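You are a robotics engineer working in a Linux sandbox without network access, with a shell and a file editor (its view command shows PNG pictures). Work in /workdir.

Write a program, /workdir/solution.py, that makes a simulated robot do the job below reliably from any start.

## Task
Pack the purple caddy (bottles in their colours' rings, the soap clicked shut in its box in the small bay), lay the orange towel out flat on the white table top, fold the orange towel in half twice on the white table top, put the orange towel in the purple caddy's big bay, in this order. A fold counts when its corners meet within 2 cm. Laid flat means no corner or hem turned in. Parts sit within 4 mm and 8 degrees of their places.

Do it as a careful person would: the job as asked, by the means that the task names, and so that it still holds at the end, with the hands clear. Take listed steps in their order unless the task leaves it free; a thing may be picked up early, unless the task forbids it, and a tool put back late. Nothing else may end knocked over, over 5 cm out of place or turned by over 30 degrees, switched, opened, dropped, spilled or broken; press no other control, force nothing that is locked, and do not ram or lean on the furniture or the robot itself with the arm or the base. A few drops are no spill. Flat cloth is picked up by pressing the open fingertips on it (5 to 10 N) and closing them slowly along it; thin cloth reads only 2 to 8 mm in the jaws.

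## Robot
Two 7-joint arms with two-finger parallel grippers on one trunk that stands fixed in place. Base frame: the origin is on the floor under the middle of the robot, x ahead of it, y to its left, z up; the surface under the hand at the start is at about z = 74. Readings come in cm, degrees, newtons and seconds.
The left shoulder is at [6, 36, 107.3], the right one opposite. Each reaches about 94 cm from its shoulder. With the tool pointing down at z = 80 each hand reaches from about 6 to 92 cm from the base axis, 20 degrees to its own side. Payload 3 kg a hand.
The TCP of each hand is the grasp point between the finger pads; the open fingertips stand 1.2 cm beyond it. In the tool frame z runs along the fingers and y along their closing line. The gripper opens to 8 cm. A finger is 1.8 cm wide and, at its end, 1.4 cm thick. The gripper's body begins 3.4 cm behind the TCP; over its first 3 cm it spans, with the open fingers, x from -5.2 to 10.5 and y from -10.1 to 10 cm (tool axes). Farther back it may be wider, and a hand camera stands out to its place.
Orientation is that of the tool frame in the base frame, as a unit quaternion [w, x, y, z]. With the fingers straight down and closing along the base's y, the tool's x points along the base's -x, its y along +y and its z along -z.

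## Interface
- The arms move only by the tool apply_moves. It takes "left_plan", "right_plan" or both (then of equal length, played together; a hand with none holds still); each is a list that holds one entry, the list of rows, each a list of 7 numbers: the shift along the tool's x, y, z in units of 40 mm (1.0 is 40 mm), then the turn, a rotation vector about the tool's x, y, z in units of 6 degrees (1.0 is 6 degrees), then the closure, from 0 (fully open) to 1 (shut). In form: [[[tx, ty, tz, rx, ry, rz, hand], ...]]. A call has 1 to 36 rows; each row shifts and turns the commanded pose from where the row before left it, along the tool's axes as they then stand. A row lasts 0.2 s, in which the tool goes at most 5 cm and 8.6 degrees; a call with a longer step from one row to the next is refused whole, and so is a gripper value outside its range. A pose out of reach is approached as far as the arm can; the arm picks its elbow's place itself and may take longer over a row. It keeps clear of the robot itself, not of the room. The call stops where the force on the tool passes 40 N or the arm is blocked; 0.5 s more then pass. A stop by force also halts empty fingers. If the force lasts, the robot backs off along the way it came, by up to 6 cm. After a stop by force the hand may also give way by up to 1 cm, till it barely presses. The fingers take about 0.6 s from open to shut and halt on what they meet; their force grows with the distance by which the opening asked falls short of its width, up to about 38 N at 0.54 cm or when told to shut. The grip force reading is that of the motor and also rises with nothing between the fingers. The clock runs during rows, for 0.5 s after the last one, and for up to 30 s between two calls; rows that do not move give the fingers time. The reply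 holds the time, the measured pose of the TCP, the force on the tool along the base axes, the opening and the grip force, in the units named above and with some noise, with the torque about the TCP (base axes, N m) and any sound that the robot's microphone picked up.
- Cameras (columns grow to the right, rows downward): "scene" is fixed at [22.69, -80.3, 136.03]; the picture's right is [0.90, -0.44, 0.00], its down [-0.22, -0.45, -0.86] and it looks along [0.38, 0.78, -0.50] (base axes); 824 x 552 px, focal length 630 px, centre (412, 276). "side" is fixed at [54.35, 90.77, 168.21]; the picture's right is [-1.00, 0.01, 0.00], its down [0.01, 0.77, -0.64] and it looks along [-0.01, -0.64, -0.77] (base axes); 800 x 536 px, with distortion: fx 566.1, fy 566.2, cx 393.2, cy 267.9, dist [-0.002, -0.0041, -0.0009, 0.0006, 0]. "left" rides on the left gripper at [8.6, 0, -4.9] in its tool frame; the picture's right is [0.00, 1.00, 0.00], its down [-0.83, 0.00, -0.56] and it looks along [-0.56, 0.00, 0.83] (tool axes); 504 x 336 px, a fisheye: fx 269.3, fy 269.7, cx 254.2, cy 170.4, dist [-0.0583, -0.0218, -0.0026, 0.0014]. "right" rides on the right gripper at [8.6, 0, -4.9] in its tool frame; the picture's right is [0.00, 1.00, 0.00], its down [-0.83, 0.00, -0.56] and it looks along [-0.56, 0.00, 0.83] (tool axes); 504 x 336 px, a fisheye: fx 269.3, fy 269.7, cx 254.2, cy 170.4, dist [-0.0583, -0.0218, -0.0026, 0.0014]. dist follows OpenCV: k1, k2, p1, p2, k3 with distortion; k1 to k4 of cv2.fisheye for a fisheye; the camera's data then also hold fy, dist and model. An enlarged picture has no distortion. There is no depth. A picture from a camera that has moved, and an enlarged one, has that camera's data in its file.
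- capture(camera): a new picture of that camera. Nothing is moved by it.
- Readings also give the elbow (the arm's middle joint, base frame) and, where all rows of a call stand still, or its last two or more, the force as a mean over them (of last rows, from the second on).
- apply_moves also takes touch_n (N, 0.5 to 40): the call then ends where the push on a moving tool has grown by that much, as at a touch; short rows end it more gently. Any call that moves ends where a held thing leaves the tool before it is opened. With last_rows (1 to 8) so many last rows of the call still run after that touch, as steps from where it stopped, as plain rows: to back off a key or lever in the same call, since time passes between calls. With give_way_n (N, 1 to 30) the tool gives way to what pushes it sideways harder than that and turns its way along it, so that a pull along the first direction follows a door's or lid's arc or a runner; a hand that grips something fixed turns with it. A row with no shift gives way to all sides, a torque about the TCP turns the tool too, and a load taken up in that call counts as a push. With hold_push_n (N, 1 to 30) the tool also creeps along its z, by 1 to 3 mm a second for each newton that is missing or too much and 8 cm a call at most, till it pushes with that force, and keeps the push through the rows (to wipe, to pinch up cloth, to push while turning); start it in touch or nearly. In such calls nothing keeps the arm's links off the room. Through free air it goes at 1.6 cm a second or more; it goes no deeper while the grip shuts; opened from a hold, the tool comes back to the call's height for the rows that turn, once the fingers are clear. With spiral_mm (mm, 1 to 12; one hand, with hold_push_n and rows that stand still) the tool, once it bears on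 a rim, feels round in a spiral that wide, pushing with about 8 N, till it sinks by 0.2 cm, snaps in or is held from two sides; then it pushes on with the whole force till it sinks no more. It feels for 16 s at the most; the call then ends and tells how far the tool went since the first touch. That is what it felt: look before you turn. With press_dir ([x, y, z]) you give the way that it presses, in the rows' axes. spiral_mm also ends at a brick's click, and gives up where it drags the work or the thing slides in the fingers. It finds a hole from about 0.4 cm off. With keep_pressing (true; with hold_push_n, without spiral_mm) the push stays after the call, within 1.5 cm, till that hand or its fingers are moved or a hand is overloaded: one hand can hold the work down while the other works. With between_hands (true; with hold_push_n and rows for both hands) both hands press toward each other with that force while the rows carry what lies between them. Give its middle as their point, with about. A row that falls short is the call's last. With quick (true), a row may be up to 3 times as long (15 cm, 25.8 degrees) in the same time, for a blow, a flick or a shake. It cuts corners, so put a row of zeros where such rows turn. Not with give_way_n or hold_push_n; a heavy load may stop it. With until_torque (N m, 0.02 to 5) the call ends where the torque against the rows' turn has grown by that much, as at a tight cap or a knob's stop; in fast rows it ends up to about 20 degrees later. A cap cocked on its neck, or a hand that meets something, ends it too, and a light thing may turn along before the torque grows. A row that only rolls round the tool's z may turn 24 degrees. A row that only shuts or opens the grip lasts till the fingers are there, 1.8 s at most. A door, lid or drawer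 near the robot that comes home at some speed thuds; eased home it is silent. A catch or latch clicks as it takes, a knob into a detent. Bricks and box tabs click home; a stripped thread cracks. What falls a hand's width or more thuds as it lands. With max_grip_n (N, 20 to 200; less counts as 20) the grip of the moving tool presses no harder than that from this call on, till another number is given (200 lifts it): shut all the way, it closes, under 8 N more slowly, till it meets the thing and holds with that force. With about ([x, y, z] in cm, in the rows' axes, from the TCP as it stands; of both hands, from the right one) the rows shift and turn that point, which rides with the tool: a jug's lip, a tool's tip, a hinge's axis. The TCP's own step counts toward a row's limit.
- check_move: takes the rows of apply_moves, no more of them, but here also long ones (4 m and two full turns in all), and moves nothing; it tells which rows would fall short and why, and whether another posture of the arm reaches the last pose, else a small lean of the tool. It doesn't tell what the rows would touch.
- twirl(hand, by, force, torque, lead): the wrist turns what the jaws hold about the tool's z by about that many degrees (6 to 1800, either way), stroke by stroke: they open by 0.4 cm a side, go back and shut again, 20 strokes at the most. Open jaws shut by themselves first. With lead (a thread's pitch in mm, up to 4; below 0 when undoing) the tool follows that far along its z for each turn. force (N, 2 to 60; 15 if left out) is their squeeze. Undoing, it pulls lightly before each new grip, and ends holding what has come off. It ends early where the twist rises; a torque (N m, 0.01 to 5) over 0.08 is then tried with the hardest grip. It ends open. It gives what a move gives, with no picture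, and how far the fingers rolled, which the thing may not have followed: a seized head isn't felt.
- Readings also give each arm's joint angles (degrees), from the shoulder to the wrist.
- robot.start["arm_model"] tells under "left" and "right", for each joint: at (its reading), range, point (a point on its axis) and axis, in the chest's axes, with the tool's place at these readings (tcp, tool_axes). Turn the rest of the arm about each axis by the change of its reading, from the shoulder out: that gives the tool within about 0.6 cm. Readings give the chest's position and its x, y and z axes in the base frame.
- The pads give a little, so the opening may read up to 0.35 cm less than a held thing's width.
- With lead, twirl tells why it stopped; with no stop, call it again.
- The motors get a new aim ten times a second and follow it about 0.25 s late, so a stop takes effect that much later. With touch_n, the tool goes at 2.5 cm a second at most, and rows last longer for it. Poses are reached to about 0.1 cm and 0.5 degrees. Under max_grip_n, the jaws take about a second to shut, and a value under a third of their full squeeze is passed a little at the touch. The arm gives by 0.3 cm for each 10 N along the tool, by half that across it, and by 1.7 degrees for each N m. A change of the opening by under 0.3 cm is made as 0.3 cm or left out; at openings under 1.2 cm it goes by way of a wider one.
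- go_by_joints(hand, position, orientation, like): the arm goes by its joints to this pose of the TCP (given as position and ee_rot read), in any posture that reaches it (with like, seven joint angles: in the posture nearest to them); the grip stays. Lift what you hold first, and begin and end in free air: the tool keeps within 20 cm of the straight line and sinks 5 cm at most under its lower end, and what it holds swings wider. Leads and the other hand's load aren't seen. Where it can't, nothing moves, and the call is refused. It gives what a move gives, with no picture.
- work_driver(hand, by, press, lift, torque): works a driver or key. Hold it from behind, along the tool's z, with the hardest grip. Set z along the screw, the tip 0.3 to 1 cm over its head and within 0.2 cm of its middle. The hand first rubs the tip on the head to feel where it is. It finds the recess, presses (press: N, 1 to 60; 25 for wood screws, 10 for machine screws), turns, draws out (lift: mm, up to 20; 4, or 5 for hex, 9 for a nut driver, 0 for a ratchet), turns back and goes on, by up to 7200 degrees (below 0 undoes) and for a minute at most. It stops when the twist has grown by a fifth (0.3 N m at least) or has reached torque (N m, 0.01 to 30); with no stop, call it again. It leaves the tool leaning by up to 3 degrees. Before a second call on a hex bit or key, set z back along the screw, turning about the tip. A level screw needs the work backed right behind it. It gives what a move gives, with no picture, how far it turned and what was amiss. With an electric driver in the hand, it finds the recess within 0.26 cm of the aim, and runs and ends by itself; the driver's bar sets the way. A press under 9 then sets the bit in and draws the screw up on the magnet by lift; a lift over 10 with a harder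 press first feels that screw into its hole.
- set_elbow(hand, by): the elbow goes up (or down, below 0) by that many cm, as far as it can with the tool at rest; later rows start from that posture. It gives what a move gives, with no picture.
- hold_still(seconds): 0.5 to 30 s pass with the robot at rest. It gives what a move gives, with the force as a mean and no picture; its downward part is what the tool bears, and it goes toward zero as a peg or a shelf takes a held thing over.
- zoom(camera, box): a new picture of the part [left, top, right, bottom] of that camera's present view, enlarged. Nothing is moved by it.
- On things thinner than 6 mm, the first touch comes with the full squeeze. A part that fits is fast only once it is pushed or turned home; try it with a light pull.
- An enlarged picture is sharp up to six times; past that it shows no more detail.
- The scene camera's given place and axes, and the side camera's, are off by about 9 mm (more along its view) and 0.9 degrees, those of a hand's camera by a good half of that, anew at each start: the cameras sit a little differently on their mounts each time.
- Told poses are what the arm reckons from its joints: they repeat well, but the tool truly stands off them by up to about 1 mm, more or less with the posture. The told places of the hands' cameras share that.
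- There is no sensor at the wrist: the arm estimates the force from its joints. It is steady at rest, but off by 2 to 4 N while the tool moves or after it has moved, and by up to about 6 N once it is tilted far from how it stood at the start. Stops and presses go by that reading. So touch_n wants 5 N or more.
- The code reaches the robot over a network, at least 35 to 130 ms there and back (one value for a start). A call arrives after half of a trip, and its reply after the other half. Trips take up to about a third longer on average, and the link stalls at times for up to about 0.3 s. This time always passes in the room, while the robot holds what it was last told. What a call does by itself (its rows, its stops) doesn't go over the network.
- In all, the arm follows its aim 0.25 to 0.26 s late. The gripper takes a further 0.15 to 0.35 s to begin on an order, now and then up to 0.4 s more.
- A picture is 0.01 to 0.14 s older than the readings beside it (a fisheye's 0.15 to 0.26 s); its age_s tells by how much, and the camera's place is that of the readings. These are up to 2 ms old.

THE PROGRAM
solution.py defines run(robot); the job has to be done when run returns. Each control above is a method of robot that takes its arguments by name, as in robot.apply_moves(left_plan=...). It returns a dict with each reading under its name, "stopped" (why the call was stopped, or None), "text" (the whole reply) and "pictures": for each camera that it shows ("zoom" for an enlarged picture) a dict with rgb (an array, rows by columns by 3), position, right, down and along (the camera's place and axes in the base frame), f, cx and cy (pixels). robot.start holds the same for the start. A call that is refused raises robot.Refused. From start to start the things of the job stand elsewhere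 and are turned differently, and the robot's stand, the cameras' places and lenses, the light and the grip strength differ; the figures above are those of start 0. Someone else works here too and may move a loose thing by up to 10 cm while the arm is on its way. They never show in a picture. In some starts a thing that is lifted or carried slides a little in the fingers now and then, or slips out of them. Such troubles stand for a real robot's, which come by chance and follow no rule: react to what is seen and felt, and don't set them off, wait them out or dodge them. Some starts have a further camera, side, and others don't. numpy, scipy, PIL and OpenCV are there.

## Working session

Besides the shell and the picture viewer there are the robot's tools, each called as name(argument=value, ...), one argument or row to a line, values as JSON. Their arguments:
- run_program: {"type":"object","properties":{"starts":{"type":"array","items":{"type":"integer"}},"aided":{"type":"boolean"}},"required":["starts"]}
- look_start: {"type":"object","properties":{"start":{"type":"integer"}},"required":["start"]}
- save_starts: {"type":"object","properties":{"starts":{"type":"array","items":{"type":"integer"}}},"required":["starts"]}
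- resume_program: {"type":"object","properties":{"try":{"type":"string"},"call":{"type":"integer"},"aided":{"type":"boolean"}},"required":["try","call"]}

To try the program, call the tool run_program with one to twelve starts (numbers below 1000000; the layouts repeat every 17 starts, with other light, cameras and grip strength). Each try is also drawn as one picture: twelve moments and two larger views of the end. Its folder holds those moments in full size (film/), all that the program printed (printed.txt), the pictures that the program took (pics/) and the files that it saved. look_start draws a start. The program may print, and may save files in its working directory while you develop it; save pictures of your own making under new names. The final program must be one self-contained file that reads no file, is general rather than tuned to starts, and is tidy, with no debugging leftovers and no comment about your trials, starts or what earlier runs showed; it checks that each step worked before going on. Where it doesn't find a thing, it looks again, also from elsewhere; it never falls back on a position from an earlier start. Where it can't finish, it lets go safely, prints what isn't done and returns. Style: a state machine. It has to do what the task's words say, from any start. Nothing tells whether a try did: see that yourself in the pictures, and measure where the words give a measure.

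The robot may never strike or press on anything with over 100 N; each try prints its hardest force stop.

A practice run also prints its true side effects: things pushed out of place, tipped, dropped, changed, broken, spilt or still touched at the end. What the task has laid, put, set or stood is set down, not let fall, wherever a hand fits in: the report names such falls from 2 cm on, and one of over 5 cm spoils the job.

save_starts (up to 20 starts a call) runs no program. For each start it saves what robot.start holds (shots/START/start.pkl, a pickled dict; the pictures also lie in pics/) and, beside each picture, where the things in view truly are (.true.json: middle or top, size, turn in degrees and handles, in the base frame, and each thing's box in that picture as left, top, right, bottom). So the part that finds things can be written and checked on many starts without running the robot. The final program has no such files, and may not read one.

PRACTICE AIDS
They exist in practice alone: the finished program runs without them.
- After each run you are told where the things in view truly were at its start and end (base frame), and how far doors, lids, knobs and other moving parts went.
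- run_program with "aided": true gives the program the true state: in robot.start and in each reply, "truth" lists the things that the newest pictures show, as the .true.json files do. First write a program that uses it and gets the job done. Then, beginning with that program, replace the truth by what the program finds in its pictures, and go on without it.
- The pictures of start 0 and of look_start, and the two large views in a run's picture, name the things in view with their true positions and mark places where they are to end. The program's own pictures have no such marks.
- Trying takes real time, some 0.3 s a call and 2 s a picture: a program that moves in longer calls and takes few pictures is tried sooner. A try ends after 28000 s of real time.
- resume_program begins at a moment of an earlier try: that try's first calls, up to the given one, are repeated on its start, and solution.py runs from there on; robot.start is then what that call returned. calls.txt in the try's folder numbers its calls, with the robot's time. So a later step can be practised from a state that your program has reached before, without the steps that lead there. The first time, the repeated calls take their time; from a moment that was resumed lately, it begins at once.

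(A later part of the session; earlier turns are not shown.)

```bash
cd /workdir; cat dev/survey.py; sed -n 1,140p dev/things.py; cat fq.py
```

```text
# ------------------------------------------------------------- looking round

class Survey:
    """Finds the table and what is on it with the cameras on the hands."""

    def __init__(self, rig, world, hands):
        self.rig, self.world, self.hands = rig, world, hands

    def overview(self, hand, x, y):
        self.hands.travel(hand, Pose(np.array([x, y, 112.0]), 0.0, np.array([-12.0, 0.0])))
        return self.rig.look(hand)

    def sweep(self, hand, y):
        return [self.overview(hand, x, y) for x in (43.0, 63.0)]

    def find_caddy(self, views):
        """Notes the caddy, the way round that it stands and which ring is where."""
        world, best = self.world, 0.3
        for caddy, _ in candidates(views, [CADDY], world.low, world.high)[:2]:
            for flip in (0.0, 180.0):
                caddy = caddy.nudged(np.r_[np.zeros(5), flip])
                for places in (RING_PLACES, RING_PLACES[::-1]):
                    rings = {bottle.colour: place for bottle, place in zip(BOTTLES, places)}
                    shown = np.mean([max(ring_at(view, colour, caddy.place(place + UP * RING_HEIGHT), 2.0)[1]
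                                         for view in views) for colour, place in rings.items()])
                    log('  caddy', caddy.p, caddy.yaw, 'rings', shown)  # DBG
                    if shown > best:
                        best, world.caddy, world.rings = shown, caddy, rings
        return world.caddy is not None

    def find_loose(self, views, makes):
        """Notes where these things stand; returns those that the views do not show."""
        world = self.world
        for make in makes:
            world.loose.pop(make.name, None)
        for colour in {make.colour for make in makes}:
            wanted = [make for make in makes if make.colour == colour]
            found = candidates(views, wanted, world.low, world.high, world.lookalikes(wanted[0]))[:len(wanted)]
            if len(found) == len(wanted):
                found.sort(key=lambda entry: -unevenness(entry[1], entry[0]))
                log('  found', colour, [(thing.p, thing.yaw, unevenness(view, thing)) for thing, view in found])  # DBG
                for make, (thing, _) in zip(wanted, found):
                    world.loose[make.name] = make.standing(thing.p, thing.yaw)
        return [make for make in makes if make.name not in world.loose]

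    def find_towel(self, views):
        """Notes the room that the towel takes up."""
        charts = [Chart(view, self.world.low, self.world.high, 0.4, UP * (TABLE_Z + 1.5)) for view in views]
        patches = [(chart, part) for chart in charts for part in chart.parts(chart.mask("orange"), 5.0, 60.0)[:1]]
        whole = [(chart, part) for chart, part in patches if not (chart.grown(part, 1.0) & ~chart.seen).any()]
        if patches:
            border = np.vstack([chart.border(part) for chart, part in (whole[:1] or patches)])
            core = (border + border.mean(axis=0)) / 2
            self.world.towel = [np.array([at(xy, TABLE_Z + z) for xy in ring]) for ring, z in ((border, 4.5), (core, 9.5))]

    def circle(self, hand, middle):
        """Views of a place from three sides."""
        self.hands.take_turn(hand)
        spoke, views = middle[:2] - SHOULDER[hand][:2], []
        middle = SHOULDER[hand][:2] + unit(spoke) * np.clip(norm(spoke), 42.0, 66.0)
        for yaw, shift, z in ((75.0, -7.0, 96.0), (-85.0, 2.0, 102.0), (-170.0, -3.0, 95.0)):
            xy = np.minimum(middle + [0.0, shift], [np.inf, self.world.high[1] - 12.0])
            self.hands.travel(hand, Pose(at(xy, z), heading(spoke) + SIDE[hand] * yaw))
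            views.append(self.rig.look(hand))
        return views

    def calibrate(self, hand, views, middle):
        """Views the place from several sides to learn how the camera sits on the hand; returns the things refitted."""
        world = self.world
        views += self.circle(hand, middle)
        things = [world.caddy] + list(world.loose.values())
        sightings = {thing: [outline for view in views for outline in outlines(view, thing, 3.0, world.lookalikes(thing))[:1]]
                     for thing in things}
        self.rig.mounts[hand], things, misfit = calibrated({thing: seen for thing, seen in sightings.items() if seen})
        for view in views:
            view.remount(self.rig.mounts[hand])
        log('mount', hand, self.rig.mounts[hand], 'misfit', misfit, [len(s) for s in sightings.values()])  # DBG
        if misfit > 0.08:
            raise Setback(f"the views of the {hand} camera do not agree")
        return {thing.name: thing for thing in things}

    def first_look(self):
        rig, world = self.rig, self.world
        lanes = {"left": rig.aim["left"].p[1] - 8.0, "right": rig.aim["right"].p[1] - 15.0}
        views = {hand: self.sweep(hand, lanes[hand]) for hand in HANDS}
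        for shift in (-20.0, -40.0, None):
            if self.find_caddy(views["right"] + views["left"]):
                break
            if shift is None:
                raise Setback("the caddy is not to be seen")
            views["right"] += self.sweep("right", max(lanes["right"] + shift, -65.0))
        world.low, world.high = table_round(views["left"] + views["right"], world.caddy)
        makes = BOTTLES + [SOAP, BOX, LID]
        if self.find_loose(views["left"] + views["right"], makes):
            self.search(makes)
        self.find_towel(views["right"] + views["left"])
        world.caddy = self.calibrate("right", views["right"], world.caddy.place([-10.0, 0.0, 0.0]))[CADDY.name]
        middle = np.mean([thing.p for thing in world.loose.values()], axis=0)
        found = self.calibrate("left", views["left"], middle)
        world.loose.update({name: thing for name, thing in found.items() if name in world.loose})
        world.low, world.high = table_round(views["left"] + views["right"], world.caddy)
        log('table', world.low - world.caddy.p[:2], world.high - world.caddy.p[:2], world.rings)  # DBG

    def search(self, makes):
        """Looks over the table, lane by lane, till all these things are found."""
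        world, views = self.world, []
        for hand, y in (("left", world.high[1] - 20.0), ("right", world.caddy.p[1] + 22.0),
                        ("left", world.high[1] - 32.0), ("right", world.caddy.p[1])):
            self.hands.take_turn(hand)
            views += self.sweep(hand, y)
            missing = self.find_loose(views, makes)
            if not missing:
                return
        raise Setback("not to be seen: " + ", ".join(make.name for make in missing))

    def both_lanes(self):
        """Views of the whole table."""
        views = []
        lanes = {"left": self.world.high[1] - 22.0, "right": self.world.caddy.p[1] + 14.0}
        for hand in sorted(HANDS, key=self.hands.parked):
            self.hands.take_turn(hand)
            views += self.sweep(hand, lanes[hand])
        return views

    def refit(self, thing, views, reach, hiders=()):
        """The thing where these views agree that it stands, within reach of its last place; None if they don't."""
        hiders = self.world.lookalikes(thing) + list(hiders)
        seen = [outline for view in views for outline in outlines(view, thing, reach, hiders)[:1]]
        found, misfit = fitted(thing, seen) if len(seen) > 1 else (None, np.inf)
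        log('   refit', thing.name, len(seen), misfit, found and found.p - thing.p)  # DBG
        return found if misfit < 0.1 + norm(thing.size) / 600.0 else None

    def stray(self, thing, views):
        """Looks for a thing that has left its place and may have fallen over."""
        world, hiders = self.world, self.world.lookalikes(thing)
        patches = []
        for view in views:
            chart = Chart(view, world.low, world.high, 0.3, UP * (TABLE_Z + 2.0))
            for other in hiders:
                chart.seen &= ~chart.inside(chart.cast(other.hull))
            patches += [(part.sum(), chart.xy[part].mean(axis=0)) for part in chart.parts(chart.mask(thing.colour), 3.0, 6.0)[:3]]
        tried = []
        for _, centre in sorted(patches, key=lambda patch: -patch[0]):
            if len(tried) < 3 and all(norm(centre - other) > 6.0 for other in tried):
                tried.append(centre)
                hand = min(HANDS, key=lambda h: abs(norm(centre - SHOULDER[h][:2]) - 45.0))
                found = fitted_however_it_lies(thing, centre, self.circle(hand, centre), hiders)
                if found is not None:
                    return found
        raise Setback(f"the {thing.name} is not to be seen on the table")

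    def inspect_caddy(self):
        """Views of the caddy's small bays."""
        return self.circle("right", self.world.caddy.place([-12.0, 0.0, 0.0]))

    def review(self):
        """Looks the table over again and notes where everything has come to lie."""
        world, views = self.world, self.both_lanes()
        caddy = self.refit(world.caddy, views, 12.0)
        if caddy is None and self.find_caddy(views):
            caddy = self.refit(world.caddy, views, 3.0)
        if caddy is not None and norm(caddy.p - world.caddy.p) + abs(wrap(caddy.yaw - world.caddy.yaw)) / 3.0 > 0.6:
            world.caddy = caddy
        self.find_towel(views)
        strays = []
        for name in sorted(world.loose, key=lambda name: name != BOX.name):
            thing = world.loose[name]
            in_place = name != LID.name and world.off_place(thing, views) < 1.0
            found = world.goal(thing) if in_place else self.refit(thing.on_table(), views, 6.0)
            world.loose[name] = found or thing
            strays += [thing] * (found is None)
        for thing in strays:
            world.loose[thing.name] = self.stray(thing, views)


# ------------------------------------------------------------ rigid things

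def solid(*slices):
    """Points round a body given as rounded rectangles: height, from x, to x, half width, corner radius."""
    arcs = direction(np.arange(7.5, 360.0, 15.0)).T
    return np.concatenate([np.column_stack([np.where(arcs[:, 0] > 0, x1 - r, x0 + r) + r * arcs[:, 0],
                                            np.sign(arcs[:, 1]) * (half - r) + r * arcs[:, 1],
                                            np.full(len(arcs), z)]) for z, x0, x1, half, r in slices])


def even(*slices):
    """A solid whose slices lie evenly round its axis: height, half length, half width, corner radius."""
    return solid(*[(z, -length, length, width, r) for z, length, width, r in slices])


def turned(*slices):
    """A round solid: height, radius."""
    return even(*[(z, r, r, r) for z, r in slices])


@dataclass(frozen=True, eq=False)
class Thing:
    """A rigid thing and how it lies. Its origin is the middle of its foot, its x runs along it."""
    name: str
    colour: str
    body: np.ndarray                 # points round the part that has this colour
    hold: float = 0.0                # the TCP's height over the foot when it is gripped
    cap: np.ndarray = None           # points round a part of another colour
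    gap: float = 0.7                 # how far apart the patches of its colour may lie
    p: np.ndarray = field(default_factory=lambda: UP * TABLE_Z)
    R: np.ndarray = field(default_factory=lambda: np.eye(3))

    def place(self, points):
        return np.asarray(points, float) @ self.R.T + self.p

    @property
    def points(self):
        return self.place(self.body)

    @property
    def hull(self):
        return self.points if self.cap is None else self.place(np.vstack([self.body, self.cap]))

    @property
    def size(self):
        return np.append(np.ptp(self.body[:, :2], axis=0), self.body[:, 2].max())

    @property
    def centre(self):
        return self.place(UP * self.size[2] / 2)

    @property
    def yaw(self):
        return heading(self.R[:, 0])

    @property
    def round(self):
        return abs(self.size[0] - self.size[1]) < 0.1

    @property
    def upright(self):
        return self.R[2, 2] > 0.999

    def standing(self, p, yaw):
        return replace(self, p=np.array(p, float), R=turn_z(yaw))

    def on_table(self):
        return self.standing(at(self.centre, TABLE_Z), self.yaw)

    def lying(self, centre, yaw):
        """The thing on its side with its top toward that heading."""
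        R = turn_z(yaw) @ turn([0.0, 90.0, 0.0])
        return replace(self, p=centre - R[:, 2] * self.size[2] / 2, R=R)

    def nudged(self, twist):
        """The thing shifted by twist[:3] and turned about its centre by twist[3:]."""
        spin, centre = turn(twist[3:]), self.centre
        return replace(self, p=centre + twist[:3] + spin @ (self.p - centre), R=spin @ self.R)


BOTTLE_BODY = turned((0.0, 1.8), (0.3, 1.97), (7.75, 1.97), (8.6, 1.6))
BOTTLE_CAP = turned((8.6, 1.25), (11.0, 1.25))
BOTTLE_LABEL = 5.7           # a height at which the pale label covers the bottle
BOTTLES = [Thing(colour + " bottle", colour, BOTTLE_BODY, 10.45, BOTTLE_CAP, 4.5) for colour in ("red", "green")]
SOAP = Thing("soap", "yellow", even((0.0, 2.55, 1.5, 0.6), (0.66, 3.27, 1.78, 0.86),
                                    (2.87, 3.27, 1.78, 0.86), (3.4, 2.9, 1.2, 0.25)), 3.25)
BOX = Thing("soap box", "pink", even((0.0, 3.94, 2.32, 0.58), (3.6, 4.03, 2.46, 0.64)), 3.0)
LID = Thing("lid", "pink", even((0.0, 4.27, 2.79, 0.68), (2.31, 4.27, 2.79, 0.68), (2.6, 4.12, 2.5, 0.6)), 2.2)
SOAP_SEAT, LID_SEAT = 1.2, 3.2       # heights of the soap and of the shut lid over the box's foot
FILLED_BOX = replace(BOX, cap=SOAP.body + UP * SOAP_SEAT)
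SHUT_BOX = replace(BOX, body=np.vstack([BOX.body, LID.body + UP * LID_SEAT]), hold=4.5)
BOX_IN_BAY = replace(SHUT_BOX, body=LID.body + UP * LID_SEAT, cap=BOX.body)       # only its lid shows whole
CADDY = Thing("caddy", "purple", solid((0.0, -19.6, 19.7, 11.14, 0.72), (3.04, -19.88, 19.99, 11.43, 1.2),
                                       (5.8, -12.42, 18.26, 11.49, 0.05), (5.8, 19.4, 19.93, 10.44, 0.05)), gap=8.0)
CADDY_PARTS = [solid((3.14, -20.0, -12.75, 11.5, 1.0)), solid((0.5, -12.75, 20.0, 11.5, 1.0)),
               solid((5.8, 19.4, 19.8, 11.5, 0.05))] + [
    solid((5.8, -12.75, 19.8, 0.2, 0.05)) + [0.0, y, 0.0] for y in (-11.35, 11.35)]
RING_RADIUS, RING_HEIGHT = 2.3, 2.35
RING = turned((0.0, 2.48), (RING_HEIGHT, 2.48))
RING_PLACES = np.array([[-16.38, -1.87, 0.5], [-16.37, -8.02, 0.5]])
SMALL_BAY, BIG_BAY = np.array([-16.4, 6.25, 0.5]), np.array([3.4, 0.0, 0.5])
BIG_BAY_SIZE = np.array([32.4, 22.2])

ANY_WAY = np.diag([1.0, 1.0, 1.0, 10.0, 10.0, 10.0])
ON_TABLE = ANY_WAY[:, [0, 1, 5]]         # the ways that a standing thing moves


def outlines(view, thing, reach, hiders=()):
    """The outlines of the patches in the thing's colour within reach of where it should show, nearest first."""
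    if not view.project(thing.points)[1].any():
        return []
    distance, radius = norm(view.p - thing.centre), norm(thing.size) / 2
    chart = Chart.facing(view, thing.centre, min(1.25 * radius + reach, 2.5 * distance))
    for other in hiders:
        if view.project(other.hull)[1].any():
            chart.seen &= ~chart.grown(chart.inside(chart.cast(other.hull)), 0.3)
    expected = chart.inside(chart.cast(thing.points))
    chart.seen &= chart.grown(expected, reach)
    parts = chart.parts(chart.mask(thing.colour, 0.0), thing.gap, 0.08 * expected.sum() * chart.cell ** 2)
    parts.sort(key=lambda part: -(part & expected).sum())
    found = [Outline(chart, part, None if thing.cap is None else thing.place(thing.cap)) for part in parts]
    return [outline for outline in found if len(outline.normals) >= 8]


def shown_share(view, thing):
    """How much of the place where the thing's upper part should show has its colour."""
    upper = thing.points[thing.body[:, 2] > 0.8 * thing.size[2]]
    if not view.project(upper.mean(axis=0))[1]:
        return 0.0
    chart = Chart.facing(view, thing.centre, norm(thing.size))
    face = chart.inside(chart.cast(upper)) & chart.seen
    if thing.round:
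        face &= ~chart.inside(chart.cast(thing.place(thing.cap)))
    return float(chart.mask(thing.colour, 0.0)[face].sum() / max(face.sum(), 1))


def robust_fit(misfit, start):
    rough = least_squares(misfit, start, loss="soft_l1", f_scale=0.15, max_nfev=15)
import sys,re,numpy as np,itertools
def spread(c): 
    c=np.array(c); return max(np.linalg.norm(a[:2]-b[:2]) for a,b in itertools.combinations(c,2)), max(np.linalg.norm(a-b) for a,b in itertools.combinations(c,2))
for s in sys.argv[2:]:
    print('==',s); state=None; seen=False
    for l in open(f'runs/{sys.argv[1]}_start{s}/log.txt'):
        l=l[7:].strip()
        if l.startswith('STATE'):
            if l.split()[1]!='JUDGE_TOWEL': state=l.split()[1]
            seen=False
        if state in('FOLD','STOW') and l.startswith('pinched'): print('   ',state,'jaws',re.findall(r' w(\S+)',l),end='')
        if state=='FOLD' and l.startswith('cloth') and not seen and 'TRUE' in l:
            m=re.search(r'share (\S+).*sides (\[.*?\]).*TRUE \[.*?(\[\[.*\]\])\]',l)
            if not m: print(l); continue
            seen=True; c=np.array(eval(m[3]))
            if float(m[1])>0.38:
                o=c[np.argsort(c[:,1])]; r,lf=o[:2],o[2:]
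                d=[p[np.argmax(p[:,2])]-p[np.argmin(p[:,2])] for p in (lf,r)]
                print(' strip',m[2],'top-bottom L',np.round(d[0],1),'%.1f'%np.linalg.norm(d[0]),'R',np.round(d[1],1),'%.1f'%np.linalg.norm(d[1]))
            else:
                o=c[np.argsort(c[:,2])]
                print(' packet',m[2],'%.2f %.2f'%spread(c),np.round(o[1:]-o[0],1).tolist())
        if l.startswith('TRUE stowed'):
            c=np.array(eval(re.search(r'(\[\[.*\]\])',l)[1])); o=c[np.argsort(c[:,2])]
            print(' stowed %.2f %.2f'%spread(c),np.round(o[1:]-o[0],1).tolist())
        if l.startswith('stowed'): print(' ',l[l.index(']]')+2:],end='')
```

```bash
cd /workdir; ls runs | tail -20; ls runs/071_start63 | head -50; cat tm.py; cat dev/view.py
```

```text
071_start73
071_start76
072_start10
073_start10
074_start10
075_start10
076_start10
077_start10
078_start10
079_start10
080_start10
081_start10
082_start10
083_start10
084_start10
085_start10
086_start10
087_start10
088_start10
089_start10
calls.txt
film
film.png
log.txt
pics
printed.txt
solution.py
t01_over.png
t02_over.png
t03_close.png
t04_close.png
t05_close.png
t06_over.png
t07_close.png
t08_over.png
t09_close.png
t10_over.png
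t11_over.png
t12_over.png
t13_close.png
t14_close.png
t15_over.png
t16_over.png
t17_close.png
t18_close.png
t19_close.png
t20_over.png
t21_close.png
t22_over.png
t23_close.png
t24_over.png
t25_over.png
t26_close.png
t27_close.png
t28_over.png
t29_over.png
t30_close.png
t31_close.png
t32_close.png
t33_close.png
t34_over.png
t35_over.png
t36_close.png
t37_close.png
t38_over.png
t39_over.png
t40_close.png
t41_over.png
world.pkl
import sys,glob,cv2,numpy as np,os
# tm.py RUN kinds start... : the towel pictures of each start in a row (kinds: far|close|all)
rows=[]
for s in sys.argv[3:]:
    fs=sorted(glob.glob(f'runs/{sys.argv[1]}_start{s}/t[0-9]*.png'))
    fs=[f for f in fs if sys.argv[2]=='all' or sys.argv[2] in f]
    ims=[cv2.resize(cv2.imread(f)[60:, 20:400],(220,184),interpolation=cv2.INTER_AREA) for f in fs]
    for f,i in zip(fs,ims): cv2.putText(i,s+':'+os.path.basename(f)[1:3],(3,14),0,0.5,(0,0,255),2)
    rows+=[ims[k:k+9] for k in range(0,len(ims),9)]
n=max(map(len,rows))
cv2.imwrite('/tmp/m.png',np.vstack([np.hstack(r+[r[0]*0]*(n-len(r))) for r in rows]))


# ---------------------------------------------------------------- pictures

# colour: middle hue, spread of hue, least saturation
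COLOURS = {"orange": (27, 11, 0.36), "pink": (333, 23, 0.17), "yellow": (52, 13, 0.22),
           "purple": (257, 25, 0.17), "green": (170, 22, 0.25), "red": (3, 12, 0.38)}


class View:
    """One picture with its camera. `mount` corrects the camera's told place and axes;
    `opening` is that of the fingers which stand in a hand's picture."""

    def __init__(self, picture, mount=np.zeros(6), opening=None):
        self.opening = opening
        self.focal = np.array([picture["f"], picture.get("fy", picture["f"])], float)
        self.centre = np.array([picture["cx"], picture["cy"]], float)
        self.fisheye = np.array(picture["dist"][:4]) if picture.get("model") == "fisheye" else None
        axes = np.array([picture["right"], picture["down"], picture["along"]], float).T
        self.told = np.array(picture["position"], float), Rotation.from_matrix(axes).as_matrix()
        self.remount(mount)
        smooth = cv2.GaussianBlur(picture["rgb"].astype(np.float32), (0, 0), 0.7)
        self.rgb = smooth / self.tint(picture["rgb"]).astype(np.float32)

    def remount(self, mount):
        self.p = self.told[0] + self.told[1] @ mount[:3]
        self.R = self.told[1] @ turn(mount[3:])

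    @staticmethod
    def tint(rgb):
        """The colour cast of the picture's bright greys, which are mostly the table."""
        pixels = cv2.blur(rgb, (5, 5))[::3, ::3].reshape(-1, 3).astype(float)
        top = pixels.max(axis=1)
        grey = pixels[(np.ptp(pixels, axis=1) < 0.22 * top) & (top < 250) & (top > 40)]
        if len(grey) < 50:
            return np.ones(3)
        grey = grey[grey.sum(axis=1) >= np.median(grey.sum(axis=1))]
        return np.median(grey / grey.mean(axis=1, keepdims=True), axis=0)

    def local(self, points):
        return (np.asarray(points, float) - self.p) @ self.R

    def project(self, points):
        """The pixels of these points of the room, and which of them are in sight."""
        local = self.local(points)
        slopes = local[..., :2] / np.maximum(local[..., 2:], 1e-3)
        seen = local[..., 2] > 1.0
        if self.opening is not None:
            between_fingers = (abs(slopes[..., 0]) < (self.opening - 1.2) / 19.0) & (slopes[..., 1] < 0.5)
            seen &= between_fingers | (slopes[..., 1] < 0.28)
        if self.fisheye is not None:
            radius = np.maximum(np.linalg.norm(slopes, axis=-1, keepdims=True), 1e-9)
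            angle = np.arctan(radius)
            slopes = slopes / radius * angle * np.polyval(np.r_[self.fisheye[::-1], 1.0], angle ** 2)
            seen &= angle[..., 0] < 1.0
        pixels = slopes * self.focal + self.centre
        return pixels, seen & ((pixels > 1.0) & (pixels < np.array(self.rgb.shape[1::-1]) - 2.0)).all(axis=-1)


class Chart:
    """What one view shows of a plane, laid out as a grid of cells between two corners."""

    def __init__(self, view, low, high, cell=0.2, origin=UP * TABLE_Z, axes=np.eye(3)):
        self.view, self.low, self.cell, self.origin, self.axes = view, np.array(low, float), cell, origin, axes
        x, y = np.meshgrid(np.arange(low[0], high[0], cell), np.arange(low[1], high[1], cell), indexing="ij")
        self.xy = np.stack([x, y], axis=-1)
        pixels, self.seen = view.project(self.points(self.xy))
        self.seen[[0, -1]] = self.seen[:, [0, -1]] = False
        self.rgb = cv2.remap(view.rgb, pixels.clip(-9.0, 9999.0).astype(np.float32), None, cv2.INTER_LINEAR)
        self.hue, self.saturation, self.brightness = cv2.split(cv2.cvtColor(self.rgb, cv2.COLOR_RGB2HSV))

    @staticmethod
    def facing(view, centre, radius):
        """The chart round a point, square to the line of sight."""
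        back = unit(view.p - centre)
        across = unit(np.cross(view.R[:, 1], back))
        cell = max(norm(view.p - centre) / view.focal[0] / 1.3, radius / 250.0)
        return Chart(view, [-radius] * 2, [radius] * 2, cell, centre, np.array([across, np.cross(back, across), back]))

    def points(self, xy):
        return self.origin + xy @ self.axes[:2]

    def cast(self, points):
        """Where these points of the room show on the chart."""
        eye, rays = self.axes @ (self.view.p - self.origin), (points - self.view.p) @ self.axes.T
        return eye[:2] - rays[..., :2] * eye[2] / np.minimum(rays[..., 2:], -0.1)

    def disc(self, radius):
        size = 2 * max(1, int(round(radius / self.cell))) + 1
        return cv2.getStructuringElement(cv2.MORPH_ELLIPSE, (size, size))

    def grown(self, mask, radius):
        """The mask with its border moved out by that radius, and by one cell at least."""
        distance = cv2.distanceTransform((~mask).astype(np.uint8), cv2.DIST_L2, cv2.DIST_MASK_PRECISE)
        return distance <= max(1.2, radius / self.cell)

    def mask(self, colour, speck=0.2):
        middle, spread, least = COLOURS[colour]
        mask = (abs(wrap(self.hue - middle)) < spread) & (self.saturation > least) & (self.brightness > 15)
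        return self.grown(~self.grown(~(mask & self.seen), speck), speck)

    def parts(self, mask, gap, least):
        """The mask's parts of at least that area, largest first; gaps up to that width are bridged."""
        labels, count = ndimage.label(self.grown(mask, gap / 2))
        areas = np.bincount(labels[mask], minlength=count + 1) * self.cell ** 2
        return [mask & (labels == k) for k in np.argsort(-areas) if k and areas[k] >= least]

    def cells(self, xy):
        index = np.round((np.asarray(xy) - self.low) / self.cell).astype(int)
        return tuple(np.moveaxis(index.clip(0, np.array(self.seen.shape) - 1), -1, 0))

    def border(self, mask):
        contours, _ = cv2.findContours(mask.astype(np.uint8), cv2.RETR_EXTERNAL, cv2.CHAIN_APPROX_NONE)
        return np.concatenate(contours)[:, 0, ::-1] * self.cell + self.low

    def inside(self, xy):
        """The cells within the convex hull of these points of the chart."""
        corners = np.round((xy - self.low) / self.cell).clip(-3e4, 3e4).astype(np.int32)[:, ::-1]
        mask = np.zeros(self.seen.shape, np.uint8)
        return cv2.fillConvexPoly(mask, cv2.convexHull(np.ascontiguousarray(corners)), 1) > 0


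BEARINGS = direction(np.arange(0.0, 360.0, 7.5))


class Outline:
    """A patch of a chart as the planes through the camera that touch it, one for each bearing.
    Bearings where the patch is cut off, or where the body `cover` may hide it, are left out."""

    def __init__(self, chart, mask, cover=None):
        self.view = chart.view
        border = chart.border(mask)
        reach = border @ BEARINGS
        cut = chart.grown(~chart.seen, 0.25 + chart.cell)[chart.cells(border)]
        extent = reach.max(axis=0)
        whole = reach[cut].max(axis=0, initial=-np.inf) < extent - 0.3
        self.whole = whole.mean()
        if cover is not None:
            whole &= (chart.cast(cover) @ BEARINGS).max(axis=0) < extent - 0.3
        bearings = BEARINGS.T[whole]
        tips = border[reach.argmax(axis=0)[whole]] + 0.4 * chart.cell * bearings
        normals = np.cross(chart.points(tips) - self.view.p, bearings @ [[0, 1], [-1, 0]] @ chart.axes[:2])
        self.normals = normals / np.linalg.norm(normals, axis=1, keepdims=True) @ self.view.R
        self.weight = 20.0 / max(20.0, norm(chart.origin - self.view.p))

    def misfit(self, points):
        """By how much the body with these points passes the outline, weighted for distance."""
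        return self.weight * (self.view.local(points) @ self.normals.T).max(axis=0)
```

```bash
cd /workdir; python3 - <<'E'
import cv2,numpy as np
fs=['runs/071_start63/t%s.png'%n for n in ('34_over','36_close','37_close','38_over','39_over','40_close')]
ims=[cv2.imread(f) for f in fs]
print([i.shape for i in ims])
ims=[i[60:,20:420] for i in ims]
cv2.imwrite('/tmp/m.png',np.vstack([np.hstack(ims[:3]),np.hstack(ims[3:])]))
E
grep -n -E "STATE|corner|TRUE" runs/071_start63/log.txt | tail -24 | cut -c1-330
```

```text
[(382, 493, 3), (382, 493, 3), (382, 493, 3), (382, 493, 3), (382, 493, 3), (382, 493, 3)]
172:[1786]    TRUE  [[42.1, 34.1, 74.4], [69.6, 35.1, 74.4], [70.0, -10.0, 74.3], [42.7, -11.5, 74.3]] 1.0 74.8
173:[1788]    corner right [70.1, -11.13] [70.1, -10.48]
174:[1788]    TRUE  [[42.1, 34.1, 74.4], [69.6, 35.1, 74.4], [70.0, -10.0, 74.3], [42.7, -11.5, 74.3]] 1.0 74.8
177:[1832]    corner left [45.12, 34.23] [45.18, 34.59]
178:[1832]    TRUE  [[45.1, 34.6, 74.4], [59.2, 33.7, 81.5], [59.6, -11.0, 80.9], [45.0, -11.0, 74.3]] 0.64 83.2
179:[1836]    corner right [45.61, -11.35] [44.61, -11.23]
180:[1836]    TRUE  [[45.1, 34.6, 74.4], [59.2, 33.7, 81.5], [59.6, -11.0, 80.9], [45.0, -11.0, 74.3]] 0.64 83.2
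182:[1863] STATE JUDGE_TOWEL 873.8
183:[1870]   cloth 34 share 0.49 whole True sides [13.2, 45.61, 13.45, 45.6] gaps [0.28, 0.57, 0.02, 0.38] corners [[44.97, -11.67], [58.17, -11.64], [58.95, 33.96], [45.51, 33.93]] TRUE [0.52, 75.7, [[45.3, 34.6, 74.4], [45.3, 33.5, 75.2], [44.6, -11.6, 75.4], [44.8, -11.0, 74.3]]]
184:[1871]   cloth 35 share 0.49 whole True sides [13.4, 46.01, 13.6, 45.65] gaps [0.32, 0.44, 0.04, 0.18] corners [[44.77, -11.92], [58.17, -11.83], [58.92, 34.17], [45.33, 33.73]] TRUE [0.52, 75.7, [[45.3, 34.6, 74.4], [45.3, 33.5, 75.2], [44.6, -11.6, 75.4], [44.8, -11.0, 74.3]]]
185:[1872] STATE FOLD 882.8
186:[1884]    corner left [45.51, 33.93] [45.05, 33.83]
187:[1884]    TRUE  [[45.3, 34.6, 74.4], [45.3, 33.5, 75.2], [44.6, -11.6, 75.4], [44.8, -11.0, 74.3]] 0.52 75.7
190:[1927]    corner left [44.96, -8.97] [44.87, -9.57]
191:[1927]    TRUE  [[46.4, 18.6, 86.1], [46.2, 17.9, 88.0], [44.6, -9.2, 75.3], [44.7, -8.6, 74.3]] 0.31 90.3
193:[2006] STATE JUDGE_TOWEL 940.5
194:[2015]   cloth 38 share 0.25 whole True sides [14.1, 23.01, 13.78, 22.83] gaps [0.49, 0.21, 0.3, 0.41] corners [[44.89, -10.62], [59.0, -10.71], [58.21, 12.29], [44.43, 12.2]] TRUE [0.27, 77.5, [[45.2, -10.0, 76.0], [45.4, -11.2, 75.0], [44.6, -9.2, 74.8], [44.7, -8.7, 74.3]]]
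195:[2017]   cloth 39 share 0.25 whole True sides [14.09, 22.89, 13.85, 22.81] gaps [0.44, 0.09, 0.29, 0.18] corners [[44.98, -10.5], [59.06, -10.28], [58.11, 12.59], [44.26, 12.3]] TRUE [0.27, 77.5, [[45.2, -10.0, 76.0], [45.4, -11.2, 75.0], [44.6, -9.2, 74.8], [44.7, -8.7, 74.3]]]
196:[2017] STATE STOW 949.7
197:[2029]    corner right [44.26, 12.3] [44.12, 12.97]
198:[2029]    TRUE  [[45.2, -10.0, 76.0], [45.4, -11.2, 75.0], [44.6, -9.2, 74.8], [44.7, -8.7, 74.3]] 0.27 77.5
203:[2183] STATE CHECK_BAY 1005.2
204:[2189]   cloth 41 share 0.22 whole True sides [22.24, 13.54, 20.81, 13.66] gaps [0.29, 0.43, 1.02, 1.24] corners [[54.51, -38.43], [76.71, -39.9], [76.77, -26.36], [56.01, -24.85]] TRUE [0.24, 79.5, [[57.4, -24.5, 75.2], [55.8, -25.2, 74.8], [59.1, -24.7, 74.8], [59.6, -32.1, 74.8]]]
206:[2189]    TRUE stowed [[57.4, -24.5, 75.2], [55.8, -25.2, 74.8], [59.1, -24.7, 74.8], [59.6, -32.1, 74.8]] 0.24 79.5
```

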